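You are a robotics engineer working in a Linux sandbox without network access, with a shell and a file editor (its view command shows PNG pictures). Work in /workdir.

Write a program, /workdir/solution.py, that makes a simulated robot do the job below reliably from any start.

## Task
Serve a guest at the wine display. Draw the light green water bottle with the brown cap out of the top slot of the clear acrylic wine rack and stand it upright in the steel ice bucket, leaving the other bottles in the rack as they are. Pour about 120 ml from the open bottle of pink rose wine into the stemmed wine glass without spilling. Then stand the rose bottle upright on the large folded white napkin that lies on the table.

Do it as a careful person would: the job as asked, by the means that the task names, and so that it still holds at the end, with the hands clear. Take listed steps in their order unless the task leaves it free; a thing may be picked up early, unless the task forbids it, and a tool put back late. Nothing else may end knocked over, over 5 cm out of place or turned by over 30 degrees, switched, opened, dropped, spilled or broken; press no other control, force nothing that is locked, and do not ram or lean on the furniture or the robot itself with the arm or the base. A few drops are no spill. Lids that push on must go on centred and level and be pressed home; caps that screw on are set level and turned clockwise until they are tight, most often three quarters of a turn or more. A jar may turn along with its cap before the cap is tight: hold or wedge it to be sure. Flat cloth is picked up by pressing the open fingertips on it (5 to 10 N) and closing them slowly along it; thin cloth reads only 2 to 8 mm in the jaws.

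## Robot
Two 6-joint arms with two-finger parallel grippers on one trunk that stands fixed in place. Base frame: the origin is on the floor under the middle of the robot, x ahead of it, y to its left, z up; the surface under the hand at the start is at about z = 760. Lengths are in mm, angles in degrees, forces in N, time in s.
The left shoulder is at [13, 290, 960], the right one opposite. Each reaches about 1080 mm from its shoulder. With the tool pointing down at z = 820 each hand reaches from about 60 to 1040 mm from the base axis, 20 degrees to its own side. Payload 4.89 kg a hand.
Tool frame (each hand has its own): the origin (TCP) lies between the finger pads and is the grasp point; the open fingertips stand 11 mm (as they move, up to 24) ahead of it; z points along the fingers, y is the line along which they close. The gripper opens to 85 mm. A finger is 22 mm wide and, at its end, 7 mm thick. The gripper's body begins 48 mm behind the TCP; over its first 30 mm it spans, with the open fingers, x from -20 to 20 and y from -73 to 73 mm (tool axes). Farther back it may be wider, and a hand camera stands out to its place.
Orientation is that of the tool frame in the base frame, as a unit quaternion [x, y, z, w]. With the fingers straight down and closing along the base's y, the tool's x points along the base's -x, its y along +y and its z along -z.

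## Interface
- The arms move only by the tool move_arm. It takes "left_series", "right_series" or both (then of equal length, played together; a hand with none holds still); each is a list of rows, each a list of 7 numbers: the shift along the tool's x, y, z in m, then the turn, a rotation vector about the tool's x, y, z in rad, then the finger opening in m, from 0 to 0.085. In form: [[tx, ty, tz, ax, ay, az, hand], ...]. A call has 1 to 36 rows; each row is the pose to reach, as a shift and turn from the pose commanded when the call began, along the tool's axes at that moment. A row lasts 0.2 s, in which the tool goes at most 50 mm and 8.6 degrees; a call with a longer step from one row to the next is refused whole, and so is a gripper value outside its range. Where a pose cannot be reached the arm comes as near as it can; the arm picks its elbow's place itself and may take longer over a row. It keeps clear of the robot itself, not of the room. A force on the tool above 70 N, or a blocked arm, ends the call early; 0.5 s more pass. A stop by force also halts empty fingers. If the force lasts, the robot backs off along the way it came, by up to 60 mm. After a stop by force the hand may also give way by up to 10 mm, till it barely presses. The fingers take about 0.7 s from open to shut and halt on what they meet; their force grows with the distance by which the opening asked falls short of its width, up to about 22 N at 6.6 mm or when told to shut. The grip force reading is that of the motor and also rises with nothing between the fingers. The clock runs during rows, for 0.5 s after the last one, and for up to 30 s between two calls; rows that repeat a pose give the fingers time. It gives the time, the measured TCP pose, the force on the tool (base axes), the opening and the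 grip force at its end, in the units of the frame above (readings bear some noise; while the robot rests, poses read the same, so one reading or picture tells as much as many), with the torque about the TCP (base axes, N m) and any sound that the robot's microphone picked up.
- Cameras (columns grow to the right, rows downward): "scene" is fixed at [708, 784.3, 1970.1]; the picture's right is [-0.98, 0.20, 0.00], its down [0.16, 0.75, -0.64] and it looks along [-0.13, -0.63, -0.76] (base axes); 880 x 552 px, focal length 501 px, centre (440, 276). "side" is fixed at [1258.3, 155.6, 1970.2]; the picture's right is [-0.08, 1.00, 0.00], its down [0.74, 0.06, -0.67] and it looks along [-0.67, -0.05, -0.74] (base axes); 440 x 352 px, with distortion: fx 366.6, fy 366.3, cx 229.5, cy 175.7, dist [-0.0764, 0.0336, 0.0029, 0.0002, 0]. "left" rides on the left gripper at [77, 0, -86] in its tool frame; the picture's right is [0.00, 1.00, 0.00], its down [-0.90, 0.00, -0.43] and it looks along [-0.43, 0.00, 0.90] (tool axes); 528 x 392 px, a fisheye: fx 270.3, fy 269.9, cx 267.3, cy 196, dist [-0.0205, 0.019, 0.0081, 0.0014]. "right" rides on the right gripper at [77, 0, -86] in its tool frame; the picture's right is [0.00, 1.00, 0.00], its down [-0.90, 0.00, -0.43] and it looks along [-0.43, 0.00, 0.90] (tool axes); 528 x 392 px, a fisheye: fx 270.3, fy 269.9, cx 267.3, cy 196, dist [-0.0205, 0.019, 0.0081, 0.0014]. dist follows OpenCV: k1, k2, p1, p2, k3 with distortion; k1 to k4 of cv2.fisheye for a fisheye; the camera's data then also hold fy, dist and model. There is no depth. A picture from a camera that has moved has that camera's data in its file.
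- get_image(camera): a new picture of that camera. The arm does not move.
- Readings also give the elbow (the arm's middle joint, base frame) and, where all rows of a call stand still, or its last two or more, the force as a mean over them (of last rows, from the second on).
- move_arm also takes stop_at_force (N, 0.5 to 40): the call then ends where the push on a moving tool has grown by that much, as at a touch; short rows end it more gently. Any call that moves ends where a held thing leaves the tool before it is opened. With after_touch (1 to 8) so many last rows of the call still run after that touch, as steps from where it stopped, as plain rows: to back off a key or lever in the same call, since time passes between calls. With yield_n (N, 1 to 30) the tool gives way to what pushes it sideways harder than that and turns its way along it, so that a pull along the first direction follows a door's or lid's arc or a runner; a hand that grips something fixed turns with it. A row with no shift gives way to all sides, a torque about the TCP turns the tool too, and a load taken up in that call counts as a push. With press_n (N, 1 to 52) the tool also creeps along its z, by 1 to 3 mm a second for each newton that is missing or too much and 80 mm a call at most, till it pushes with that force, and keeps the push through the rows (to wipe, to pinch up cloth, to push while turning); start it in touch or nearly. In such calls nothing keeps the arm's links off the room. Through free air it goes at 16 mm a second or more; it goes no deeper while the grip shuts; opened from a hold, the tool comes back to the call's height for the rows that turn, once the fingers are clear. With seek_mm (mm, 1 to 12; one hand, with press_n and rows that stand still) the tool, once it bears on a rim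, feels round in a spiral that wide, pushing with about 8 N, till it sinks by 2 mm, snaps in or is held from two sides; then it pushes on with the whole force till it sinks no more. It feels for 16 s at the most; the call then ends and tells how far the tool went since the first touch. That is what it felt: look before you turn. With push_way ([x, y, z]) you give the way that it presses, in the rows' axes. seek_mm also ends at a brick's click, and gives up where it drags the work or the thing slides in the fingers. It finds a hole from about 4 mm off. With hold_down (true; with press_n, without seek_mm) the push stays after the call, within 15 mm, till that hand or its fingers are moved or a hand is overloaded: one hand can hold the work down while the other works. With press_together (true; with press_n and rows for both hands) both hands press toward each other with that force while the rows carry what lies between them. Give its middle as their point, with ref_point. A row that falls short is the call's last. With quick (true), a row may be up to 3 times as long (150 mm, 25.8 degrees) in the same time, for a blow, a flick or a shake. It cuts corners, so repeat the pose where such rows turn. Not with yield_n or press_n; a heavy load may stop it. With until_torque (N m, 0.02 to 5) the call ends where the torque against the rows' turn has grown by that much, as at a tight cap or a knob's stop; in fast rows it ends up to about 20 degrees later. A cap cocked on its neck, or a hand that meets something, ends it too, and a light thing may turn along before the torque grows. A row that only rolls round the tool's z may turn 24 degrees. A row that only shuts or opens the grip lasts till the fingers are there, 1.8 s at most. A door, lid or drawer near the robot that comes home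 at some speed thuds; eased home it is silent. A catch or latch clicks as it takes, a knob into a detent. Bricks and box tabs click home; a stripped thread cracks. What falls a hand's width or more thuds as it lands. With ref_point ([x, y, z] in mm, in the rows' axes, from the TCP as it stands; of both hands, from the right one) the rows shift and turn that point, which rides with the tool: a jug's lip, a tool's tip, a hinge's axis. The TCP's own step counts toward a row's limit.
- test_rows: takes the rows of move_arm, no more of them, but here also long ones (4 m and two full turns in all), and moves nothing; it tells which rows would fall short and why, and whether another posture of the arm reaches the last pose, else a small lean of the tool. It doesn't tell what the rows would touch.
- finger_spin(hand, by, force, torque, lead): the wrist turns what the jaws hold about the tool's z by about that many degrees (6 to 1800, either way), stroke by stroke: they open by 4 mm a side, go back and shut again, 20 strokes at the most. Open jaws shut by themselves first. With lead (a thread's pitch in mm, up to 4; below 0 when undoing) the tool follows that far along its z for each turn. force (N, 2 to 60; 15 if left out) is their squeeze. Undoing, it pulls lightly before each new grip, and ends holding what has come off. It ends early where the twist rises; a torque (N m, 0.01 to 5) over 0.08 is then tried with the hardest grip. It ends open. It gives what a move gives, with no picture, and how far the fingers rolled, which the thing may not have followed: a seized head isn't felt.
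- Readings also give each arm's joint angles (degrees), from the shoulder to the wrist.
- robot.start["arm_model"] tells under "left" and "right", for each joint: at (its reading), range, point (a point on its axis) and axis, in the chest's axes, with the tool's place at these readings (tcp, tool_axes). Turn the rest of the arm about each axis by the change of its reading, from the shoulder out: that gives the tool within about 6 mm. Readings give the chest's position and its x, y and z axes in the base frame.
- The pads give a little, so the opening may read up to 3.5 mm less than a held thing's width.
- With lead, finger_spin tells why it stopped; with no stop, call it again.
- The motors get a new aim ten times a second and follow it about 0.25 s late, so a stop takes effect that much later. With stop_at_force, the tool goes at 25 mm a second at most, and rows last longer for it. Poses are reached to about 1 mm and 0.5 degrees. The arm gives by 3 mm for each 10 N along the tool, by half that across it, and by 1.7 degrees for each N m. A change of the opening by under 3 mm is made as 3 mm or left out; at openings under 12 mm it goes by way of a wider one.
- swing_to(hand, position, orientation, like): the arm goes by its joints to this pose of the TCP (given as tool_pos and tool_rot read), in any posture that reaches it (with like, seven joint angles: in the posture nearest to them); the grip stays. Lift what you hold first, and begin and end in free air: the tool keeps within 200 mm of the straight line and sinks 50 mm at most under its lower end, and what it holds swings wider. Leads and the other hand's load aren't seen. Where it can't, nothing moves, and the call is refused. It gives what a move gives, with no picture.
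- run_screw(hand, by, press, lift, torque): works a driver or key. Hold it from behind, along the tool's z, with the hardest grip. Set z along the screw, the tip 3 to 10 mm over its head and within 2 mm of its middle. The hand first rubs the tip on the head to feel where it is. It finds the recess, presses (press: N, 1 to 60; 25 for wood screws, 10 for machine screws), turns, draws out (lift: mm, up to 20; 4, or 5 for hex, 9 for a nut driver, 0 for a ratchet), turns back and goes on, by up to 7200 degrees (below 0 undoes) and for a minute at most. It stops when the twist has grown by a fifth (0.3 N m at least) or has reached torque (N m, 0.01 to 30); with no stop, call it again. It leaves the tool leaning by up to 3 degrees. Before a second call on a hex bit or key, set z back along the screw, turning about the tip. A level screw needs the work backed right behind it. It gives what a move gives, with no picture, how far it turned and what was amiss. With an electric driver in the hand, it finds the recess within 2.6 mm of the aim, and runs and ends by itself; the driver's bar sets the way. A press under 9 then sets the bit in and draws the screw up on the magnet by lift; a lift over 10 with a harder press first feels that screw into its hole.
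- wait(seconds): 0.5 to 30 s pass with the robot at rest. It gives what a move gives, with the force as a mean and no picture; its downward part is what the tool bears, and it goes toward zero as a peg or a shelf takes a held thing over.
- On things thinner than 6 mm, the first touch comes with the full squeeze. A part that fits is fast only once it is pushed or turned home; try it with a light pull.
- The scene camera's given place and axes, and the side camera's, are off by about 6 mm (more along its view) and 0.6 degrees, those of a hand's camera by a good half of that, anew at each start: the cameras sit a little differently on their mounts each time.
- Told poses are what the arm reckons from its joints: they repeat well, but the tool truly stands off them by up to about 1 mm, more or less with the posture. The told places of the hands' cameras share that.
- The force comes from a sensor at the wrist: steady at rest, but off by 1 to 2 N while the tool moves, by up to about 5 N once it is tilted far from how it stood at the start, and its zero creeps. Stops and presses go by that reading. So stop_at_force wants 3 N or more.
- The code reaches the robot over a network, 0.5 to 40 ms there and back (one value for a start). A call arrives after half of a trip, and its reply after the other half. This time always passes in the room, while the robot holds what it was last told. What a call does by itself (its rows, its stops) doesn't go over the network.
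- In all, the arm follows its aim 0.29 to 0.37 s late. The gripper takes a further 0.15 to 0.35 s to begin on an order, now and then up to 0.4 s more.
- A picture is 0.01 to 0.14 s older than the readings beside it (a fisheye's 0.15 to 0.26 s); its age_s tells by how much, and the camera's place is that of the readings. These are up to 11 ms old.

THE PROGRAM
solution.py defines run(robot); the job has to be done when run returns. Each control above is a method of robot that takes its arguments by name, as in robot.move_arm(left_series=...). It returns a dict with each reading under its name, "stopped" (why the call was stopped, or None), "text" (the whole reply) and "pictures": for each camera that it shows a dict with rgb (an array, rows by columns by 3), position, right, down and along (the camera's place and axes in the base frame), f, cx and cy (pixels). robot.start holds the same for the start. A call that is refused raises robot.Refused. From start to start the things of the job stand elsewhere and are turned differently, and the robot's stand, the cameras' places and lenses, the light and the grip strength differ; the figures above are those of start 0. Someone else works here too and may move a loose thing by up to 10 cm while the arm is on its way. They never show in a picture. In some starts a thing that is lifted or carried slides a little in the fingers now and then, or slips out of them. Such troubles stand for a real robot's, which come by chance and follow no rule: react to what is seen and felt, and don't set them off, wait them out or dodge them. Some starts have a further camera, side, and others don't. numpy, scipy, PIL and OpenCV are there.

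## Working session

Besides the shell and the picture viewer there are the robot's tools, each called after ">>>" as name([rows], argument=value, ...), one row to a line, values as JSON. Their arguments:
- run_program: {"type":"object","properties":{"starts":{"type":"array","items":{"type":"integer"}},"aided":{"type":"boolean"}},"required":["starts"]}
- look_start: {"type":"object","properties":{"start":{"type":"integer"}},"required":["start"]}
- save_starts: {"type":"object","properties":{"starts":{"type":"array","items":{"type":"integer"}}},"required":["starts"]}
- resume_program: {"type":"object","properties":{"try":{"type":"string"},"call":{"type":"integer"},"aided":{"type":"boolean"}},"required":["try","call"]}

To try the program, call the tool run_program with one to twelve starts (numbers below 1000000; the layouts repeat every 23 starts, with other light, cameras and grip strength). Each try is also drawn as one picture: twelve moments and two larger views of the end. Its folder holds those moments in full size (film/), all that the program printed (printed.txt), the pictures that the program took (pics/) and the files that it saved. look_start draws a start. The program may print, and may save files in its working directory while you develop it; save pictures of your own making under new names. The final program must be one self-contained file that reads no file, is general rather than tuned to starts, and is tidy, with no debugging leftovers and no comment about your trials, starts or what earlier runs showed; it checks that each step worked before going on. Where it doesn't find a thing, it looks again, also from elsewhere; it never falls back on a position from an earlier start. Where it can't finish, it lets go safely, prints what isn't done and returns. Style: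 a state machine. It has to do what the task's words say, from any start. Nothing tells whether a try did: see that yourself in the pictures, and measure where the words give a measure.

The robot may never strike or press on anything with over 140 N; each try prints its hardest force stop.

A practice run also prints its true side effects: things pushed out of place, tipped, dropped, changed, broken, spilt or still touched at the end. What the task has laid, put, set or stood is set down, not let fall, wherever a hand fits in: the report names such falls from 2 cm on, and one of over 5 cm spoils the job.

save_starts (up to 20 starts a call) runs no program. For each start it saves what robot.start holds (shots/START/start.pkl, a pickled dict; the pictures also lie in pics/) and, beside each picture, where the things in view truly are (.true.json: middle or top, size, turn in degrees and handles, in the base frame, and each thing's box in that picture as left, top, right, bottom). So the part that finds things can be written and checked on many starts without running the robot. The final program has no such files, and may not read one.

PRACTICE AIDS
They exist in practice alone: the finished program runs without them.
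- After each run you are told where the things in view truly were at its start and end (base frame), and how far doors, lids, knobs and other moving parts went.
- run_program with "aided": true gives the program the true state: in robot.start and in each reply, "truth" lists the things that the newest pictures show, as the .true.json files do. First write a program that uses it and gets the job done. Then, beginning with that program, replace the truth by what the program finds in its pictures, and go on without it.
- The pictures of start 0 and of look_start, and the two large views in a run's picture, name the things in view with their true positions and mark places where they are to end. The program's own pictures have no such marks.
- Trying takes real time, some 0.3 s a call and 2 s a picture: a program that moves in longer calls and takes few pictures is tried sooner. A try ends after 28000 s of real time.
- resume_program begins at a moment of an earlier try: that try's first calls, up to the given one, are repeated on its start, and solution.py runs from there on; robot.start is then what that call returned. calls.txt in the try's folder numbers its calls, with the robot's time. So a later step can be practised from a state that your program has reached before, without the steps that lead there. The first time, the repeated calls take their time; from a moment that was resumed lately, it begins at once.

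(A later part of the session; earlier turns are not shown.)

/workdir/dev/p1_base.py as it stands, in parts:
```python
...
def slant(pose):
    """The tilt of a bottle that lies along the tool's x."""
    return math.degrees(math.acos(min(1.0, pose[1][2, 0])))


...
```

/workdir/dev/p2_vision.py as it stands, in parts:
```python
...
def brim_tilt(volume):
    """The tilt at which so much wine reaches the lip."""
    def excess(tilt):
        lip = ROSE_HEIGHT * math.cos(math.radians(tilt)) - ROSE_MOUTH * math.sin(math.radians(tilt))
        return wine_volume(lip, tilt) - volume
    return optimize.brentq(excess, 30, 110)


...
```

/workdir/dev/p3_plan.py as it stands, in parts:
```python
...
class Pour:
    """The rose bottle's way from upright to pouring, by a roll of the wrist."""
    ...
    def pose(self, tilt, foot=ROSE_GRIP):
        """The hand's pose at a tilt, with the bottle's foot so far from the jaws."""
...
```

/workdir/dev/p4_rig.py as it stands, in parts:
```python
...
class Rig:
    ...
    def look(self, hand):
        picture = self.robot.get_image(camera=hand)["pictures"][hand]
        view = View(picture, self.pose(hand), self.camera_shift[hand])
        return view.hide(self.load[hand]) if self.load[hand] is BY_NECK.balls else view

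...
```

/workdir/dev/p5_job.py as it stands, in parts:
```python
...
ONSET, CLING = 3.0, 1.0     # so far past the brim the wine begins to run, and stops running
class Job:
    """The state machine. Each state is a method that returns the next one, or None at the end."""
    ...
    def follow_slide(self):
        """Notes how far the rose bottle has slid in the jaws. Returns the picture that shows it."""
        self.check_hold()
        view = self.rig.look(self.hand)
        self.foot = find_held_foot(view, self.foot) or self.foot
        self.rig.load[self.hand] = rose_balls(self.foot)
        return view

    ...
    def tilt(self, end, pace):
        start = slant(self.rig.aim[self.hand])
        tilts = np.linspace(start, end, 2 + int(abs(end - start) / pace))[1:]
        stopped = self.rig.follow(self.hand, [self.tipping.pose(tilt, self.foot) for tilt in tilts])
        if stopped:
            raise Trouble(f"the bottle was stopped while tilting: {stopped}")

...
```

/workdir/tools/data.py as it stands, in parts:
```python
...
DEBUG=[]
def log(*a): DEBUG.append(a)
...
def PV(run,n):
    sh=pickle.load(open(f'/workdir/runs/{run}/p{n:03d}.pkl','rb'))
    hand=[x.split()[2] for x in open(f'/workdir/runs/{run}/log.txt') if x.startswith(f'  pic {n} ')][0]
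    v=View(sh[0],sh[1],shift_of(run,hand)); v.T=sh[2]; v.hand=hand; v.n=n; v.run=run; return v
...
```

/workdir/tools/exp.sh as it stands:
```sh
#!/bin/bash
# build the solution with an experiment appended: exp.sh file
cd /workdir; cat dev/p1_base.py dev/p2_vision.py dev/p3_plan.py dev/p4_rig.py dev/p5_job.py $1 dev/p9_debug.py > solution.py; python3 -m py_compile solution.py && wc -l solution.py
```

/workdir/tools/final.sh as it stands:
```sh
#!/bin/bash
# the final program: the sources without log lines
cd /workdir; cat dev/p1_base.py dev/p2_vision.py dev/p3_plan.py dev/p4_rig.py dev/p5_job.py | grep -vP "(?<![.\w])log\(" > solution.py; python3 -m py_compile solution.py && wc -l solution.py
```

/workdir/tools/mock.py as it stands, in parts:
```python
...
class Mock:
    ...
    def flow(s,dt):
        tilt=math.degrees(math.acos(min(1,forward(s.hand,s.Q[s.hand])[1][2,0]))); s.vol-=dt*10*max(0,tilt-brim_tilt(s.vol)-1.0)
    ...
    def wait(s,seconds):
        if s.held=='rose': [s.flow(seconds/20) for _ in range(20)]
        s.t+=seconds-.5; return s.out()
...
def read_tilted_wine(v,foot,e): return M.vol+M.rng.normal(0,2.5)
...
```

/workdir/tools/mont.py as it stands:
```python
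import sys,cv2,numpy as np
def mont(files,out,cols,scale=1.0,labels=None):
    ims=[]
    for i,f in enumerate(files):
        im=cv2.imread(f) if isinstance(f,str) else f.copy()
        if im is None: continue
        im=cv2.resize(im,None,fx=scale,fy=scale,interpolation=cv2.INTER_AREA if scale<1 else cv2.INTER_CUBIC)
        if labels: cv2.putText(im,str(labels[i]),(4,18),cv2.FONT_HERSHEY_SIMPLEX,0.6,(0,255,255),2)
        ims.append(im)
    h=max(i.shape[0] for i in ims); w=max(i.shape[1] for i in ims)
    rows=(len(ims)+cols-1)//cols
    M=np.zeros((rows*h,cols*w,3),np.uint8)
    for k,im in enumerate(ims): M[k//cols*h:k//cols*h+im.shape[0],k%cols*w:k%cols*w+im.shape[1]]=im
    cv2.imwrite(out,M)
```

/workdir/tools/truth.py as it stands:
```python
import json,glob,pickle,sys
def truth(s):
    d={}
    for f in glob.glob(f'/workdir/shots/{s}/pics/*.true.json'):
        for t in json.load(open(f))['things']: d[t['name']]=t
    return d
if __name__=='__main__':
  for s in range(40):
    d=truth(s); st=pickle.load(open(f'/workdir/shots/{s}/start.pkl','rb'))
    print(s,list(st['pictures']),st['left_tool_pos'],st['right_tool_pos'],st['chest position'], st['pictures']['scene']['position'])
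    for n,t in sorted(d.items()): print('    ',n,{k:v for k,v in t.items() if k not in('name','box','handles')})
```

```bash
cd /workdir && bash tools/final.sh; for s in 1 2 3 4 7 8 10 13 14 15 18 22; do echo "== $s: $(grep -E '^(V0|POURED|creep|goal|tilt|brim)' runs/027_start$s/log.txt | tr '\n' '|')"; done; echo; grep -vE "^\s+(pic|text)" runs/027_start13/log.txt | sed -n '/STATE grip_rose/,$p' | cut -c1-140; grep -n "def let_run" -A18 dev/p5_job.py
```

```text
1380 solution.py
== 1: tilt 35.08 50.14 616.21|tilt 49.52 68.12 620.84|V0 621.28 [624.04 624.04 616.21 620.84]|creep -0.20 -0.48|creep -0.10 0.08|tilt 43.01 68.21 492.71|POURED 128.58|
== 2: tilt 34.62 49.72 632.55|tilt 60.90 67.86 630.76|V0 632.63 [609.94 634.6  632.55 630.76]|creep -0.20 -0.49|creep -0.10 -0.49|creep 0.00 -0.25|creep 0.10 -0.25|creep 0.20 0.17|tilt 38.16 68.03 511.07|POURED 121.56|
== 3: tilt 34.64 50.04 656.93|tilt 46.10 67.88 655.40|V0 656.83 [656.69 658.31 656.93 655.4 ]|creep -0.20 -0.33|creep -0.10 -0.04|tilt 35.37 68.22 532.34|POURED 124.49|
== 4: tilt 21.72 49.91 504.83|tilt 29.65 67.69 497.50|V0 503.99 [511.22 502.41 504.83 497.5 ]|creep -0.20 -0.55|creep -0.10 -0.13|tilt 16.89 68.04 386.02|POURED None|
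== 7: tilt 34.54 49.78 575.66|tilt 55.00 67.68 578.82|V0 579.49 [581.73 581.73 575.66 578.82]|creep -0.20 -0.36|creep -0.10 -0.36|creep 0.00 0.06|tilt 50.17 68.31 467.19|POURED 112.30|
== 8: tilt 36.71 49.88 602.51|tilt 61.65 67.83 599.89|V0 598.96 [595.84 597.6  602.51 599.89]|creep -0.20 -0.27|creep -0.10 -0.27|creep 0.00 -0.27|creep 0.10 0.17|tilt 56.49 67.90 486.24|POURED 112.72|
== 10: tilt 17.93 50.07 685.46|tilt 32.87 67.77 684.21|V0 684.46 [684.07 684.07 685.46 684.21]|creep -0.20 -0.43|creep -0.10 0.00|tilt 50.01 68.07 575.55|POURED 108.91|
== 13: tilt 19.66 49.93 666.49|tilt 40.23 67.77 658.80|V0 660.48 [658.31 658.31 666.49 658.8 ]|creep -0.20 -0.32|creep -0.10 -0.32|creep 0.00 -0.32|creep 0.10 -0.32|creep 0.20 0.48|tilt 57.60 68.24 517.18|POURED 143.30|
== 14: tilt 43.57 49.99 564.64|tilt 54.64 67.87 562.92|V0 567.47 [571.16 571.16 564.64 562.92]|creep -0.20 -0.31|creep -0.10 -0.06|tilt 30.23 68.20 452.99|POURED 114.48|
== 15: tilt 22.30 49.94 542.10|tilt 44.76 67.96 524.20|V0 533.20 [534.14 532.37 542.1  524.2 ]|creep -0.20 -0.45|creep -0.10 -0.06|tilt 21.66 68.03 429.26|POURED 103.94|
== 18: tilt 28.46 49.89 527.70|tilt 45.17 67.91 533.80|V0 530.68 [530.61 530.61 527.7  533.8 ]|creep -0.20 -0.32|creep -0.10 -0.17|tilt 33.87 68.25 439.22|POURED 91.46|
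== 22: tilt 26.89 49.89 550.67|tilt 51.25 68.03 552.12|V0 553.28 [557.05 525.32 550.67 552.12]|creep -0.20 -0.35|creep -0.10 -0.13|tilt 35.60 68.26 450.79|POURED 102.49|

STATE grip_rose 20.90
foot 0.77 [  2.5  -1.5 194.6]
level 0.71 194.75 658.31
level 0.71 194.50 658.31
  HELD rose wine bottle right [23.7   0.06 -0.4 ] tilt 0 21 39.40
take right 75.60 42.50
STATE lift_rose 39.40
held 0.64 127.50
STATE carry_to_glass 46.90
pour plan 43.71 48 1
watch 76
near glass 0.91 [622.   -92.25]
held 0.59 126.50
STATE pour 55.80
held 0.36 128.00
tilt 19.66 49.93 666.49
near glass 0.92 [621.25 -90.  ]
held 0.38 123.50
tilt 40.23 67.77 658.80
V0 660.48 [658.31 658.31 666.49 658.8 ]
held 0.40 125.00
creep -0.20 -0.32
creep -0.10 -0.32
creep 0.00 -0.32
creep 0.10 -0.32
creep 0.20 0.48
final 83.42 83.91
held 0.38 123.00
tilt 57.60 68.24 517.18
POURED 143.30
STATE check_glass 101.30
STATE <lambda> 101.30
wall 624.33
446:    def let_run(self, left):
447-        """Tilts slowly, so that the wine runs gently, till the bottle can hold no more than the rest."""
448-        rig, brim, goal = self.rig, brim_tilt(left), brim_tilt(self.rest) + CLING
449-        self.tilt(brim - 1, 2)
450-        self.follow_slide()
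451-        self.tilt(brim - 1, 2)      # takes the lip back over the glass if the bottle has slid
452-        self.tilt(brim + 2, 0.4)
453-        self.tilt(max(goal - 0.3, brim + ONSET), 0.1)
454-        for tilt in goal + np.arange(-0.2, 0.7, 0.1):       # the loaded wrist falls a little short of its aim
455-            self.tilt(tilt, 1)
456-            log('creep',tilt-goal,slant(rig.pose(self.hand))-goal)
457-            if slant(rig.pose(self.hand)) > goal - 0.2:
458-                break
459-        rig.wait(8)
460-        log('final',goal,slant(rig.pose(self.hand))); rig.look(other(self.hand))
461-
462-    def check_glass(self):
463-        """The wine has to show in the glass. Where glare hides it, the other hand looks from elsewhere."""
464-        watcher, glass, taken = other(self.hand), self.spots["glass"], []
```

```bash
cd /workdir && cat runs/020_start*/printed.txt | head -5; ls runs/020_start*/ | head -20; cat > /tmp/r.py <<'E'
exec(open('/workdir/tools/data.py').read())
true={1:122,2:127,3:122,4:118,7:111,8:120,10:118,13:144,14:114,15:108,18:103,22:106}
R=[]
for s,t in true.items():
    L=open(f'/workdir/runs/027_start{s}/log.txt').read().split('\n')
    g,f=[float(x) for x in [l for l in L if l.startswith('final')][0].split()[1:]]
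    V0=float([l for l in L if l.startswith('V0')][0].split()[1]); foot=[float(l.split()[2]) for l in L if l.startswith('held')][-2]
    way=[l for l in L if l.startswith('pour plan')][-1].split()[-1]
    S=10/(brim_tilt(V0-125)-brim_tilt(V0-115))
    pred=V0-optimize.brentq(lambda v:brim_tilt(v)-(f-1),200,700)
    n=len([l for l in L if l.startswith('creep')])
    R.append((t,pred,V0)); print(s,t,'V0 %.0f goal %.2f d %.2f S %.1f pred %.1f res %.1f foot %.0f way %s brim0 %.1f n %d'%(V0,g,f-g,S,pred,t-pred,foot,way,brim_tilt(V0),n))
R=np.array(R); print(np.std(R[:,0]),np.std(R[:,0]-R[:,1]),np.mean(R[:,0]-R[:,1]))
E
python3 /tmp/r.py; ls runs/0{04,05,06,07,09,13,19,22,23}_* -d; grep -ln "flow\|ONSET" dev/*.py
```

```text
Not done: the rose bottle stands on the napkin
Not done: the rose bottle stands on the napkin
Not done: the rose bottle stands on the napkin
Not done: the rose bottle stands on the napkin
Not done: the rose bottle stands on the napkin
runs/020_start0/:
calls.txt
film
film.png
log.txt
p003.pkl
p004.pkl
p012.pkl
p015.pkl
p018.pkl
p021.pkl
p025.pkl
p026.pkl
p030.pkl
p031.pkl
p034.pkl
p036.pkl
p046.pkl
p049.pkl
p051.pkl
1 122 V0 621 goal 84.41 d 0.08 S 41.3 pred 123.5 res -1.5 foot 134 way -1 brim0 79.8 n 2
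2 127 V0 633 goal 84.13 d 0.17 S 40.5 pred 127.0 res 0.0 foot 124 way 1 brim0 79.3 n 5
3 122 V0 657 goal 83.52 d -0.04 S 38.7 pred 118.5 res 3.5 foot 126 way 1 brim0 78.0 n 2
4 118 V0 504 goal 87.10 d -0.12 S 44.9 pred 114.5 res 3.5 foot 124 way 1 brim0 83.3 n 2
7 111 V0 579 goal 85.39 d -0.01 S 43.2 pred 119.4 res -8.4 foot 132 way 1 brim0 81.3 n 3
8 120 V0 599 goal 84.94 d 0.17 S 42.4 pred 127.3 res -7.3 foot 126 way 1 brim0 80.7 n 4
10 118 V0 684 goal 82.78 d -0.08 S 35.6 pred 117.3 res 0.7 foot 126 way 1 brim0 75.8 n 2
13 144 V0 660 goal 83.42 d 0.49 S 38.4 pred 139.1 res 4.9 foot 125 way 1 brim0 77.7 n 5
14 114 V0 567 goal 85.67 d -0.06 S 43.6 pred 117.3 res -3.3 foot 122 way 1 brim0 81.7 n 2
15 108 V0 533 goal 86.45 d -0.06 S 44.5 pred 117.4 res -9.4 foot 127 way 1 brim0 82.6 n 2
18 103 V0 531 goal 86.51 d -0.18 S 44.5 pred 112.2 res -9.2 foot 124 way 1 brim0 82.7 n 2
22 106 V0 553 goal 85.99 d -0.12 S 44.0 pred 114.5 res -8.5 foot 124 way 1 brim0 82.1 n 2
10.512888914724313 5.240709589535651 -2.9093737923905962
runs/004_start15
runs/005_start15
runs/006_start15
runs/007_start15
runs/009_start2
runs/013_start0
runs/019_start214
runs/022_start1
runs/023_start5
dev/p5_job.py
```

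```bash
cd /workdir && for r in 014 015 016 017 018 020 021 026; do echo "run $r: $(grep -h -A9 'def let_run' $(ls -d runs/${r}_start* | head -1)/solution.py | grep -E 'self.tilt\(|arange|slant' | tr -s ' ' | tr '\n' ';' | cut -c1-330)"; for d in runs/${r}_start*; do [ -f $d/log.txt ] && echo "   ${d#runs/} $(grep -E '^(creep|final)' $d/log.txt | awk '$1=="creep"{printf "(%s %s)", $2,$3} $1=="final"{printf " final %.2f", $3-$2}') foot $(grep ^held $d/log.txt | tail -3 | head -1 | cut -d' ' -f3) $(grep '^pour plan' $d/log.txt | tail -1 | cut -d' ' -f4-)"; done; done
```

```text
run 014:  tilt = self.tilt(tilt, min(brim_tilt(left) + lead, brim_tilt(goal) + 3.5), 1.5);
   014_start0  foot  48 1
   014_start11  foot  108 1
   014_start18  foot  -30 -1
   014_start6  foot  
run 015:  tilt = self.tilt(tilt, min(brim_tilt(left) + lead, brim_tilt(goal) + 3.5), 1.5);
   015_start1  foot  12 -1
   015_start10  foot  18 -1
   015_start12  foot  
   015_start13  foot  138 1
   015_start14  foot  60 1
   015_start2  foot  30 -1
   015_start3  foot  156 1
   015_start4  foot  66 1
   015_start5  foot  72 1
   015_start7  foot  126 1
   015_start8  foot  54 1
   015_start9  foot  18 -1
run 016:  self.tilt(brim - 1, 2); self.tilt(brim - 1, 2); self.tilt(brim + 2, 0.4); self.tilt(max(goal - 0.3, brim + ONSET), 0.1); for tilt in goal + np.arange(-0.2, 0.7, 0.1):; self.tilt(tilt, 1);
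   016_start1 (-0.20 -0.08) final -0.08 foot 128.00 12 -1
   016_start12 (-0.20 -0.40)(-0.10 -0.40)(0.00 0.09) final 0.08 foot 128.00 54 1
   016_start6 (-0.20 -0.34)(-0.10 -0.34)(0.00 0.17) final 0.17 foot 148.50 -18 -1
   016_start63 (-0.20 -0.11)(-0.10 -0.11)(0.00 -0.11)(0.10 -0.11)(0.20 0.25) final 0.25 foot 123.50 54 1
   016_start89 (-0.20 -0.29)(-0.10 -0.29)(0.00 -0.29)(0.10 -0.29)(0.20 0.32) final 0.32 foot 125.00 42 -1
run 017:  self.tilt(brim - 1, 2); self.tilt(brim - 1, 2); self.tilt(brim + 2, 0.4); self.tilt(max(goal - 0.3, brim + ONSET), 0.1); for tilt in goal + np.arange(-0.2, 0.7, 0.1):; self.tilt(tilt, 1);
   017_start117 (-0.20 -0.54)(-0.10 -0.03) final -0.11 foot 124.00 138 1
   017_start141 (-0.20 -0.18)(-0.10 -0.18)(0.00 -0.18)(0.10 -0.18)(0.20 0.43) final 0.43 foot 135.00 132 1
   017_start165 (-0.20 -0.27)(-0.10 -0.27)(0.00 -0.01) final -0.01 foot 124.50 66 1
   017_start189 (-0.20 -0.24)(-0.10 -0.24)(0.00 -0.24)(0.10 -0.23)(0.20 0.16) final 0.40 foot 124.00 72 1
   017_start214 (-0.20 -0.36)(-0.10 -0.36)(0.00 -1.24)(0.10 -1.06)(0.20 -1.06)(0.30 -0.83)(0.40 -0.94)(0.50 -0.80)(0.60 -0.87) final -0.87 foot 118.00 150 1
   017_start238 (-0.20 -0.09) final -0.09 foot 135.00 138 1
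   017_start262 (-0.20 -0.52)(-0.10 -0.52)(0.00 -0.01) final -0.01 foot 125.00 72 1
   017_start286 (-0.20 -0.38)(-0.10 -0.38)(0.00 -0.04) final -0.05 foot 124.50 120 1
   017_start312 (-0.20 -0.55)(-0.10 0.07) final -0.14 foot 128.50 18 -1
   017_start336 (-0.20 -0.49)(-0.10 0.03) final -0.05 foot 125.00 78 1
   017_start360 (-0.20 -0.31)(-0.10 -0.15)(0.00 -0.15)(0.10 -0.15)(0.20 0.19) final 0.19 foot 134.00 102 1
   017_start384 (-0.20 -0.32)(-0.10 -0.32)(0.00 -0.08) final -0.08 foot 123.00 72 1
run 018:  self.tilt(brim - 1, 2); self.tilt(brim - 1, 2); self.tilt(brim + 2, 0.4); self.tilt(max(goal - 0.3, brim + ONSET), 0.1); for tilt in goal + np.arange(-0.2, 0.7, 0.1):; self.tilt(tilt, 1);
   018_start1 (-0.20 -0.32)(-0.10 -0.32)(0.00 -0.09) final -0.17 foot 122.50 78 1
   018_start214 (-0.20 -0.25)(-0.10 -0.25)(0.00 -0.09) final -0.09 foot 127.50 150 1
   018_start6 (-0.20 -0.26)(-0.10 -0.26)(0.00 -0.26)(0.10 -0.26)(0.20 0.39) final 0.38 foot 131.50 -18 -1
run 020:  self.tilt(brim - 1, 2); self.tilt(brim - 1, 2); self.tilt(brim + 2, 0.4); self.tilt(max(goal - 0.3, brim + ONSET), 0.1); for tilt in goal + np.arange(-0.2, 0.7, 0.1):; self.tilt(tilt, 1);
   020_start0 (-0.20 -0.48)(-0.10 -0.34)(0.00 -0.34)(0.10 -0.16)(0.20 -0.00) final 0.00 foot 123.00 72 1
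   020_start1 (-0.20 -0.17)(-0.10 -0.17)(0.00 -0.17)(0.10 -0.17)(0.20 -0.17)(0.30 0.34) final 0.33 foot 125.00 72 1
   020_start10 (-0.20 -0.26)(-0.10 -0.26)(0.00 0.08) final 0.00 foot 127.00 120 1
   020_start12 (-0.20 -0.06) final -0.06 foot 130.00 66 1
   020_start13 (-0.20 -0.54)(-0.10 -0.33)(0.00 -0.33)(0.10 -0.03) final -0.02 foot 123.50 48 1
   020_start2 (-0.20 -0.46)(-0.10 -0.17)(0.00 -0.17)(0.10 0.06) final -0.10 foot 125.50 102 1
   020_start3 (-0.20 -0.53)(-0.10 -0.05) final -0.12 foot 130.00 156 1
   020_start4 (-0.20 -0.36)(-0.10 -0.36)(0.00 -0.03) final -0.03 foot 123.50 66 1
   020_start5 (-0.20 -0.21)(-0.10 -0.21)(0.00 -0.21)(0.10 -0.21)(0.20 0.16) final 0.16 foot 123.50 138 1
   020_start7 (-0.20 -0.21)(-0.10 -0.21)(0.00 -0.21)(0.10 0.20) final 0.20 foot 136.00 150 1
   020_start8 (-0.20 -0.21)(-0.10 -0.32)(0.00 -0.32)(0.10 0.12) final 0.12 foot 125.00 144 1
   020_start9 (-0.20 -0.47)(-0.10 -0.47)(0.00 0.02) final 0.02 foot 121.50 90 1
run 021:  self.tilt(brim - 1, 2); self.tilt(brim - 1, 2); self.tilt(brim + 2, 0.4); self.tilt(max(goal - 0.3, brim + ONSET), 0.1); for tilt in goal + np.arange(-0.2, 0.7, 0.1):; self.tilt(tilt, 1);
   021_start0 (-0.20 -0.28)(-0.10 -0.28)(0.00 -0.11)(0.10 -0.11)(0.20 0.04) final 0.05 foot 123.00 72 1
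   021_start11 (-0.20 -0.49)(-0.10 -0.49)(0.00 -0.12)(0.10 -0.12)(0.20 0.34) final 0.33 foot 135.50 126 1
   021_start14 (-0.20 -0.45)(-0.10 -0.45)(0.00 -0.19)(0.10 -0.19)(0.20 -0.19)(0.30 0.34) final 0.45 foot 134.50 24 -1
   021_start16 (-0.20 -0.27)(-0.10 -0.27)(0.00 -0.27)(0.10 0.23) final 0.23 foot 121.50 72 1
   021_start19 (-0.20 -0.27)(-0.10 -0.27)(0.00 -0.27)(0.10 0.11) final 0.13 foot 123.50 -102 -1
   021_start3 (-0.20 -0.23)(-0.10 -0.23)(0.00 -0.23)(0.10 0.21) final 0.22 foot 136.00 114 1
   021_start6 (-0.20 -0.51)(-0.10 -0.51)(0.00 -0.29)(0.10 -0.29)(0.20 0.32) final 0.33 foot 148.00 -24 -1
   021_start9 (-0.20 -0.28)(-0.10 -0.36)(0.00 -0.36)(0.10 -0.01) final -0.01 foot 131.00 72 1
run 026:  self.tilt(brim - 1, 2); self.tilt(brim - 1, 2) # takes the lip back over the glass if the bottle has slid; self.tilt(brim + 2, 0.4); self.tilt(max(goal - 0.3, brim + ONSET), 0.1); for tilt in goal + np.arange(-0.2, 0.7, 0.1): # the loaded wrist falls a little short of its aim; self.tilt(tilt, 1);
   026_start5028 (-0.20 -0.55)(-0.10 -0.25)(0.00 -0.25)(0.10 0.12) final 0.13 foot 125.00 78 1
   026_start5033 (-0.20 -0.08) final -0.08 foot 129.50 36 1
   026_start5043 (-0.20 -0.38)(-0.10 -0.38)(0.00 0.11) final 0.10 foot 118.00 102 1
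```

```bash
cd /workdir && cat dev/p9_debug.py && cat > dev/e11.py <<'E'

_lip=Pour.lip
Pour.lip=lambda self,t: _lip(self,t)-85*self.toward
shows_wine=lambda v,g: True
def let_run(self,left):
    rig, brim, goal = self.rig, brim_tilt(left), brim_tilt(self.rest) + CLING
    def note():
        r=rig.reading; log('FLOW',float(r['clock']),slant(rig.pose(self.hand)),r[self.hand+'_force'][2],self.foot,left,goal); rig.look(self.hand)
    self.tilt(brim - 1, 2)
    self.follow_slide()
    self.tilt(brim - 1, 2)
    rig.wait(1); note(); rig.wait(.5); note()
    self.tilt(brim + 2, 0.4); note()
    self.tilt(max(goal - 0.3, brim + ONSET), 0.1); note()
    self.tilt(goal+0.4,1); note()
    for t in [.5]*10+[1]*4+[2]*3+[5]*2:
        rig.wait(t); note()
Job.let_run=let_run
def run(robot):
    job=Job(robot); job.done=1
    c=np.array(robot.T['mineral water bottle']); job.rack=np.array([c[0]-141.5,c[1],1202.5])
    job.carry_to_napkin=lambda: None
    job.run()
E
bash tools/exp.sh dev/e11.py
```

```text
import time as _time
np.set_printoptions(precision=2,suppress=True,linewidth=250)
_T0=_time.time()
def log(*a):
    with open('log.txt','a') as f: f.write(' '.join('%.2f'%x if isinstance(x,(float,np.floating)) else str(x) for x in a)+'\n')
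_run=run
class _Spy:
    def __init__(s,r): s.r=r; s.start=r.start; s.Refused=r.Refused; s.T={}; s.n=0; s.rel=None; s.last=r.start; s.note(r.start)
    def note(s,r):
        for t in r.get('truth') or []:
            c=t.get('centre') or t.get('top'); n=t['name']
            if n in ('mineral water bottle','rose wine bottle','wine bucket','wine glass','folded napkin'):
                held=[h for h in HANDS if 'bottle' in n and 20<s.last[h+'_gripper_width']<80 and np.linalg.norm(np.subtract(c,s.last[h+'_tool_pos']))<150]
                if held:
                    h=held[-1]; R=Rotation.from_quat(s.last[h+'_tool_rot']).as_matrix(); rel=R.T@np.subtract(c,s.last[h+'_tool_pos'])
                    if s.rel is None or np.abs(s.rel-rel).max()>2.5: log('  HELD',n,h,rel,'tilt',t.get('tilt'),s.n,s.last['clock']); s.rel=rel
                elif n not in s.T or np.abs(np.subtract(s.T[n],c)).max()>2.5: log('  truth' if n not in s.T or 'bottle' in n else '  MOVED',n,c,s.n,s.last['clock'],[np.round(s.last[h+'_tool_pos']) for h in HANDS] if n in s.T else '')
                s.T[n]=c
    def __getattr__(s,k):
        def f(**a):
            r=getattr(s.r,k)(**a); s.n+=1; s.last=r if 'left_tool_pos' in r else s.last; s.note(r)
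            if k=='get_image':
                import pickle; h=a['camera']; log('  pic',s.n,h)
                if h in HANDS: pickle.dump((r['pictures'][h],(np.array(s.last[h+'_tool_pos']),Rotation.from_quat(s.last[h+'_tool_rot']).as_matrix()),dict(s.T)),open('p%03d.pkl'%s.n,'wb'))
            if r.get('stopped'): log('  stopped',s.n,r['stopped'])
            x=[l for l in r.get('text','').split('\n') if l and not l.startswith(('left_','right_','clock','chest','truth'))]
            if x and k!='get_image': log('  text',s.n,x)
            return r
        return f
def run(robot):
    _run(_Spy(robot)); log('wall',_time.time()-_T0)
1462 solution.py
```

>>> run_program(starts=[3,4,8,10], aided=true)

```text
start 3: the program ran to its end; ended at 113 s after 87 calls; force stops 0; side effects: spilled 136 ml or g; travel rose is still touched; something was spilt; picture: runs/028_start3/film.png
truly, at the start (base frame, mm): mineral water bottle middle [846.0, -3.0, 1203.0], turned 90.0 degrees; wine bucket top [475.0, 161.0, 764.0], turned -79.0 degrees; rose wine bottle middle [308.0, -38.0, 908.0], turned 171.0 degrees; wine glass middle [517.0, -18.0, 862.0], turned -122.0 degrees; folded napkin middle [382.0, -295.0, 763.0], turned -65.0 degrees
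truly, at the end (base frame, mm): mineral water bottle middle [846.0, -3.0, 1203.0], turned 90.0 degrees; wine bucket top [475.0, 161.0, 764.0], turned -79.0 degrees; rose wine bottle middle [418.0, -243.0, 1236.0], turned -168.0 degrees; wine glass middle [517.0, -18.0, 862.0], turned -122.0 degrees; folded napkin middle [382.0, -295.0, 763.0], turned -65.0 degrees; screw cap middle [712.0, -3.0, 1202.0], turned 90.0 degrees; screw cap middle [703.0, 74.0, 1127.0], turned 90.0 degrees; foil capsule middle [734.0, -3.0, 1051.0], turned 90.0 degrees; foil capsule middle [719.0, -79.0, 979.0], turned 90.0 degrees; screw cap middle [721.0, -3.0, 900.0], turned 90.0 degrees; white wine bottle middle [848.0, 74.0, 1128.0], turned 90.0 degrees; ice bucket handle middle [417.0, 151.0, 927.0], turned to 93.0 degrees (shut 93.0, open -93.0); acrylic wine rack middle [896.0, -3.0, 1072.0], turned -90.0 degrees; marble board middle [901.0, -23.0, 1312.0], turned -88.0 degrees; gold-topped wine bottle middle [857.0, -3.0, 1051.0], turned 90.0 degrees; cocktail napkin middle [901.0, 37.0, 1321.0], its own corners [[848.0, 87.0, 1319.0], [847.0, 85.0, 1320.0], [848.0, 84.0, 1320.0], [850.0, 86.0, 1321.0]], 26% lying open
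truly, parts that move: ice bucket handle turns from 93 (shut) to -93 (open) degrees: 93 at the start, 93 to 93 on the way, 93 at the end
Not done or not confirmed: the rose bottle stands on the napkin

start 4: the program ran to its end; ended at 113 s after 91 calls; force stops 0; side effects: spilled 141 ml or g; travel rose is still touched; something was spilt; picture: runs/028_start4/film.png
truly, at the start (base frame, mm): mineral water bottle middle [846.0, -53.0, 1203.0], turned 90.0 degrees; wine bucket top [430.0, 239.0, 764.0], turned 25.0 degrees; rose wine bottle middle [483.0, 42.0, 908.0], turned 54.0 degrees; wine glass middle [624.0, -104.0, 862.0], turned 153.0 degrees; folded napkin middle [355.0, -189.0, 763.0], turned -155.0 degrees; screw cap middle [712.0, -53.0, 1202.0], turned 90.0 degrees; foil capsule middle [719.0, -129.0, 979.0], turned 90.0 degrees; foil capsule middle [734.0, -53.0, 1051.0], turned 90.0 degrees; screw cap middle [703.0, 24.0, 1127.0], turned 90.0 degrees; cocktail napkin middle [901.0, -131.0, 1321.0], its own corners [[848.0, -81.0, 1319.0], [847.0, -83.0, 1320.0], [848.0, -84.0, 1320.0], [850.0, -82.0, 1321.0]], 26% lying open; marble board middle [901.0, -73.0, 1312.0], turned -88.0 degrees
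truly, at the end (base frame, mm): mineral water bottle middle [846.0, -53.0, 1203.0], turned 90.0 degrees; wine bucket top [430.0, 239.0, 764.0], turned 25.0 degrees; rose wine bottle middle [396.0, -2.0, 1249.0], turned 49.0 degrees; wine glass middle [624.0, -104.0, 862.0], turned 153.0 degrees; folded napkin middle [355.0, -189.0, 763.0], turned -155.0 degrees; screw cap middle [712.0, -53.0, 1202.0], turned 90.0 degrees; screw cap middle [703.0, 24.0, 1127.0], turned 90.0 degrees; foil capsule middle [734.0, -53.0, 1051.0], turned 90.0 degrees; marble board middle [901.0, -73.0, 1312.0], turned -88.0 degrees; cocktail napkin middle [901.0, -13.0, 1321.0], its own corners [[848.0, 37.0, 1319.0], [847.0, 35.0, 1320.0], [848.0, 34.0, 1320.0], [850.0, 36.0, 1321.0]], 26% lying open; cocktail napkin middle [901.0, -131.0, 1321.0], its own corners [[848.0, -81.0, 1319.0], [847.0, -83.0, 1320.0], [848.0, -84.0, 1320.0], [850.0, -82.0, 1321.0]], 26% lying open; foil capsule middle [719.0, -129.0, 979.0], turned 90.0 degrees; white wine bottle middle [848.0, 24.0, 1128.0], turned 90.0 degrees; acrylic wine rack middle [896.0, -53.0, 1072.0], turned -90.0 degrees; ice bucket handle middle [454.0, 185.0, 927.0], turned to 93.0 degrees (shut 93.0, open -93.0); gold-topped wine bottle middle [857.0, -53.0, 1051.0], turned 90.0 degrees
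truly, parts that move: ice bucket handle turns from 93 (shut) to -93 (open) degrees: 93 at the start, 93 to 93 on the way, 93 at the end
Not done or not confirmed: the rose bottle stands on the napkin

start 8: the program ran to its end; ended at 113 s after 89 calls; force stops 0; side effects: spilled 146 ml or g; travel rose is still touched; something was spilt; picture: runs/028_start8/film.png
truly, at the start (base frame, mm): mineral water bottle middle [846.0, -3.0, 1203.0], turned 90.0 degrees; wine bucket top [441.0, 357.0, 764.0], turned -101.0 degrees; rose wine bottle middle [298.0, 65.0, 908.0], turned -168.0 degrees; wine glass middle [620.0, 8.0, 862.0], turned -6.0 degrees; folded napkin middle [341.0, -408.0, 763.0], turned 138.0 degrees
truly, at the end (base frame, mm): mineral water bottle middle [846.0, -3.0, 1203.0], turned 90.0 degrees; wine bucket top [441.0, 357.0, 764.0], turned -101.0 degrees; rose wine bottle middle [472.0, -191.0, 1248.0], turned -169.0 degrees; wine glass middle [620.0, 8.0, 862.0], turned -6.0 degrees; folded napkin middle [341.0, -408.0, 763.0], turned 138.0 degrees; screw cap middle [703.0, 73.0, 1127.0], turned 90.0 degrees; screw cap middle [712.0, -3.0, 1202.0], turned 90.0 degrees; foil capsule middle [734.0, -3.0, 1051.0], turned 90.0 degrees; foil capsule middle [719.0, -80.0, 979.0], turned 90.0 degrees; white wine bottle middle [848.0, 73.0, 1128.0], turned 90.0 degrees; acrylic wine rack middle [896.0, -3.0, 1072.0], turned -90.0 degrees; cocktail napkin middle [901.0, 37.0, 1321.0], its own corners [[848.0, 87.0, 1319.0], [847.0, 85.0, 1320.0], [848.0, 84.0, 1320.0], [850.0, 86.0, 1321.0]], 26% lying open; screw cap middle [721.0, -3.0, 900.0], turned 90.0 degrees; marble board middle [901.0, -23.0, 1312.0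], turned -88.0 degrees; gold-topped wine bottle middle [857.0, -3.0, 1051.0], turned 90.0 degrees; bottle opener middle [800.0, 325.0, 1247.0], turned -15.0 degrees
truly, parts that move: ice bucket handle turns from 93 (shut) to -93 (open) degrees: 93 at the start, 93 to 93 on the way, 93 at the end
Not done or not confirmed: the rose bottle stands on the napkin

start 10: the program ran to its end; ended at 119 s after 89 calls; force stops 0; side effects: spilled 148 ml or g; travel rose is still touched; something was spilt; picture: runs/028_start10/film.png
truly, at the start (base frame, mm): mineral water bottle middle [896.0, -53.0, 1203.0], turned 90.0 degrees; wine bucket top [505.0, 172.0, 764.0], turned 20.0 degrees; rose wine bottle middle [417.0, -21.0, 908.0], turned -54.0 degrees; wine glass middle [596.0, -3.0, 862.0], turned -23.0 degrees; folded napkin middle [390.0, -416.0, 763.0], turned 59.0 degrees; bottle opener middle [850.0, 275.0, 1247.0], turned -15.0 degrees; ice bucket handle middle [525.0, 116.0, 927.0], turned to 93.0 degrees (shut 93.0, open -93.0); screw cap middle [753.0, 23.0, 1127.0], turned 90.0 degrees; wooden block sign middle [830.0, 480.0, 1265.0], turned -86.0 degrees; bottle stopper middle [830.0, 435.0, 1073.0], turned -80.0 degrees; bottle stopper middle [835.0, 315.0, 1009.0], turned -102.0 degrees; ice bucket middle [505.0, 172.0, 855.0], turned 20.0 degrees; screw cap middle [762.0, -53.0, 1202.0], turned 90.0 degrees
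truly, at the end (base frame, mm): mineral water bottle middle [896.0, -53.0, 1203.0], turned 90.0 degrees; wine bucket top [505.0, 172.0, 764.0], turned 20.0 degrees; rose wine bottle middle [377.0, -126.0, 1249.0], turned -54.0 degrees; wine glass middle [596.0, -3.0, 862.0], turned -23.0 degrees; folded napkin middle [390.0, -416.0, 763.0], turned 59.0 degrees; screw cap middle [753.0, 23.0, 1127.0], turned 90.0 degrees; screw cap middle [762.0, -53.0, 1202.0], turned 90.0 degrees; foil capsule middle [784.0, -53.0, 1051.0], turned 90.0 degrees; foil capsule middle [769.0, -130.0, 979.0], turned 90.0 degrees; ice bucket handle middle [525.0, 116.0, 927.0], turned to 93.0 degrees (shut 93.0, open -93.0); white wine bottle middle [898.0, 23.0, 1128.0], turned 90.0 degrees; screw cap middle [771.0, -53.0, 900.0], turned 90.0 degrees; bottle opener middle [850.0, 275.0, 1247.0], turned -15.0 degrees; acrylic wine rack middle [946.0, -53.0, 1072.0], turned -90.0 degrees; cocktail napkin middle [951.0, -13.0, 1321.0], its own corners [[898.0, 37.0, 1319.0], [897.0, 35.0, 1320.0], [898.0, 34.0, 1320.0], [900.0, 36.0, 1321.0]], 26% lying open; marble board middle [951.0, -73.0, 1312.0], turned -88.0 degrees
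truly, parts that move: ice bucket handle turns from 93 (shut) to -93 (open) degrees: 93 at the start, 93 to 93 on the way, 93 at the end
Not done or not confirmed: the rose bottle stands on the napkin
```

```bash
cd /workdir && bash tools/final.sh; cat > /tmp/f.py <<'E'
exec(open('/workdir/tools/data.py').read())
ims=[]; D={}
for s in (3,4,8,10):
    run=f'028_start{s}'; L=open(f'/workdir/runs/{run}/log.txt').read().split('\n'); rows=[]
    for i,l in enumerate(L):
        if l.startswith('FLOW'):
            t,tilt,fz,foot,V0,goal=map(float,l.split()[1:]); n=int([x for x in L[i:] if x.startswith('  pic')][0].split()[1])
            v=PV(run,n); DEBUG.clear(); vol=read_tilted_wine(v,foot,0); rows.append((t,tilt,fz,vol,DEBUG[-1][1],V0,goal))
            if len(rows) in (2,22): ims.append(v.picture['rgb'][...,::-1])
    R=np.array(rows); D[s]=R; print(s,'V0',V0,'goal',goal,'brim',round(brim_tilt(V0),2),[l for l in L if l.startswith('POURED')])
    for r in R: print('   t %.1f d %.2f fz %.2f out %.0f match %.0f  excess %.2f'%(r[0]-R[0,0],r[1]-goal,r[2]-R[0,2],V0-r[3],r[4],r[1]-brim_tilt(r[3])))
pickle.dump(D,open('/tmp/flow.pkl','wb'))
cv2.imwrite('/workdir/v/flow.png',cv2.resize(np.vstack([np.hstack(ims[:4]),np.hstack(ims[4:])]),None,fx=.7,fy=.7,interpolation=cv2.INTER_AREA))
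E
python3 /tmp/f.py
```

```text
1380 solution.py
3 V0 657.11 goal 83.51 brim 77.95 ['POURED 135.63']
   t 0.0 d -6.78 fz 0.00 out 2 match 51  excess -1.34
   t 1.0 d -6.78 fz 0.00 out 2 match 52  excess -1.34
   t 3.3 d -3.57 fz 0.20 out -2 match 52  excess 2.11
   t 10.6 d -0.55 fz 0.70 out 44 match 55  excess 2.80
   t 11.4 d 0.26 fz 0.50 out 42 match 62  excess 3.68
   t 12.5 d 0.26 fz 0.70 out 65 match 56  excess 2.81
   t 13.6 d 0.26 fz 0.80 out 74 match 56  excess 2.53
   t 14.6 d 0.26 fz 0.80 out 100 match 53  excess 1.80
   t 15.6 d 0.26 fz 0.70 out 101 match 50  excess 1.76
   t 16.7 d 0.26 fz 0.90 out 108 match 52  excess 1.58
   t 17.7 d 0.26 fz 1.10 out 113 match 53  excess 1.44
   t 18.8 d 0.26 fz 1.20 out 112 match 49  excess 1.47
   t 19.8 d 0.26 fz 1.20 out 119 match 57  excess 1.29
   t 20.9 d 0.26 fz 1.20 out 120 match 53  excess 1.26
   t 21.9 d 0.26 fz 1.10 out 125 match 51  excess 1.12
   t 23.5 d 0.26 fz 1.50 out 123 match 49  excess 1.19
   t 25.0 d 0.26 fz 1.20 out 125 match 50  excess 1.12
   t 26.6 d 0.26 fz 1.10 out 119 match 56  excess 1.29
   t 28.1 d 0.26 fz 1.10 out 121 match 57  excess 1.22
   t 30.7 d 0.26 fz 1.30 out 128 match 54  excess 1.05
   t 33.2 d 0.26 fz 1.40 out 131 match 51  excess 0.98
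   t 35.8 d 0.26 fz 1.20 out 131 match 52  excess 0.98
   t 41.3 d 0.26 fz 1.20 out 131 match 51  excess 0.98
   t 46.9 d 0.26 fz 1.10 out 131 match 52  excess 0.98
4 V0 506.02 goal 87.06 brim 83.29 ['POURED 150.10']
   t 0.0 d -4.80 fz 0.00 out -4 match 69  excess -0.93
   t 1.0 d -4.80 fz -0.20 out -4 match 69  excess -0.93
   t 3.2 d -1.70 fz 0.00 out -2 match 65  excess 2.13
   t 6.9 d -0.43 fz 0.50 out 43 match 72  excess 2.32
   t 7.7 d 0.35 fz 0.40 out 53 match 74  excess 2.87
   t 8.7 d 0.44 fz 0.70 out 70 match 74  excess 2.58
   t 9.8 d 0.44 fz 0.60 out 83 match 74  excess 2.27
   t 10.8 d 0.44 fz 0.80 out 100 match 76  excess 1.90
   t 11.8 d 0.44 fz 1.00 out 110 match 76  excess 1.66
   t 12.9 d 0.44 fz 0.90 out 116 match 77  excess 1.53
   t 13.9 d 0.44 fz 1.20 out 122 match 77  excess 1.39
   t 14.9 d 0.44 fz 1.10 out 127 match 77  excess 1.29
   t 16.0 d 0.44 fz 1.10 out 130 match 77  excess 1.22
   t 17.0 d 0.44 fz 1.40 out 134 match 78  excess 1.12
   t 18.0 d 0.44 fz 1.20 out 134 match 77  excess 1.12
   t 19.6 d 0.44 fz 1.20 out 142 match 78  excess 0.96
   t 21.1 d 0.44 fz 1.10 out 143 match 78  excess 0.92
   t 22.6 d 0.44 fz 1.00 out 140 match 76  excess 0.99
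   t 24.1 d 0.44 fz 1.10 out 142 match 76  excess 0.96
   t 26.7 d 0.44 fz 1.00 out 148 match 77  excess 0.83
   t 29.2 d 0.44 fz 1.40 out 145 match 76  excess 0.89
   t 31.7 d 0.44 fz 1.30 out 151 match 77  excess 0.76
   t 37.3 d 0.44 fz 1.10 out 151 match 77  excess 0.76
   t 42.8 d 0.44 fz 1.00 out 149 match 77  excess 0.79
8 V0 598.12 goal 84.96 brim 80.73 ['POURED 141.87']
   t 0.0 d -5.24 fz 0.00 out -3 match 68  excess -0.91
   t 1.0 d -5.24 fz 0.10 out -3 match 68  excess -0.91
   t 3.3 d -2.36 fz -0.10 out -14 match 73  excess 2.39
   t 7.9 d -0.29 fz 0.60 out 62 match 67  excess 2.14
   t 8.8 d 0.47 fz 0.60 out 55 match 69  excess 3.07
   t 9.8 d 0.47 fz 0.60 out 47 match 68  excess 3.29
   t 10.9 d 0.47 fz 0.90 out 108 match 74  excess 1.75
   t 11.9 d 0.47 fz 1.20 out 78 match 68  excess 2.49
   t 12.9 d 0.47 fz 1.20 out 114 match 72  excess 1.61
   t 13.9 d 0.47 fz 1.10 out 108 match 74  excess 1.75
   t 14.9 d 0.47 fz 1.40 out 126 match 73  excess 1.34
   t 16.0 d 0.47 fz 1.30 out 123 match 75  excess 1.41
   t 17.0 d 0.47 fz 1.40 out 130 match 75  excess 1.24
   t 18.0 d 0.47 fz 1.10 out 136 match 76  excess 1.10
   t 19.0 d 0.47 fz 1.20 out 136 match 76  excess 1.10
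   t 20.6 d 0.47 fz 1.30 out 139 match 76  excess 1.03
   t 22.1 d 0.47 fz 1.20 out 143 match 77  excess 0.93
   t 23.6 d 0.47 fz 1.30 out 140 match 75  excess 1.00
   t 25.1 d 0.47 fz 1.40 out 142 match 75  excess 0.96
   t 27.6 d 0.47 fz 1.20 out 146 match 77  excess 0.86
   t 30.2 d 0.47 fz 1.70 out 148 match 76  excess 0.83
   t 32.7 d 0.47 fz 1.50 out 143 match 74  excess 0.93
   t 38.2 d 0.47 fz 1.70 out 149 match 77  excess 0.79
   t 43.7 d 0.47 fz 1.50 out 149 match 77  excess 0.79
10 V0 684.54 goal 82.77 brim 75.78 ['POURED 133.75']
   t 0.0 d -8.17 fz 0.00 out 5 match 53  excess -1.67
   t 1.1 d -8.17 fz -0.10 out 5 match 52  excess -1.67
   t 3.4 d -5.14 fz -0.70 out 8 match 55  excess 1.15
   t 14.3 d -0.38 fz 0.20 out 64 match 51  excess 2.53
   t 15.3 d 0.32 fz -0.20 out 66 match 56  excess 3.13
   t 16.3 d 0.32 fz 0.20 out 84 match 53  excess 2.43
   t 17.4 d 0.25 fz 0.20 out 94 match 53  excess 2.04
   t 18.5 d 0.25 fz 0.30 out 96 match 53  excess 1.96
   t 19.6 d 0.25 fz 0.30 out 102 match 55  excess 1.76
   t 20.6 d 0.25 fz 0.20 out 106 match 59  excess 1.64
   t 21.7 d 0.25 fz 0.20 out 113 match 59  excess 1.45
   t 22.8 d 0.25 fz 0.30 out 113 match 53  excess 1.45
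   t 23.8 d 0.25 fz 0.30 out 119 match 64  excess 1.27
   t 24.9 d 0.25 fz 0.30 out 118 match 64  excess 1.30
   t 26.0 d 0.25 fz 0.30 out 121 match 64  excess 1.23
   t 27.5 d 0.25 fz 0.30 out 121 match 62  excess 1.23
   t 29.1 d 0.25 fz 0.20 out 122 match 63  excess 1.19
   t 30.7 d 0.25 fz 0.30 out 122 match 64  excess 1.19
   t 32.3 d 0.25 fz 0.40 out 123 match 64  excess 1.16
   t 34.8 d 0.25 fz 0.40 out 124 match 65  excess 1.12
   t 37.4 d 0.25 fz 0.30 out 131 match 66  excess 0.94
   t 40.0 d 0.25 fz 0.50 out 131 match 65  excess 0.94
   t 45.6 d 0.25 fz 0.40 out 128 match 64  excess 1.01
   t 51.1 d 0.25 fz 0.30 out 130 match 63  excess 0.98
```

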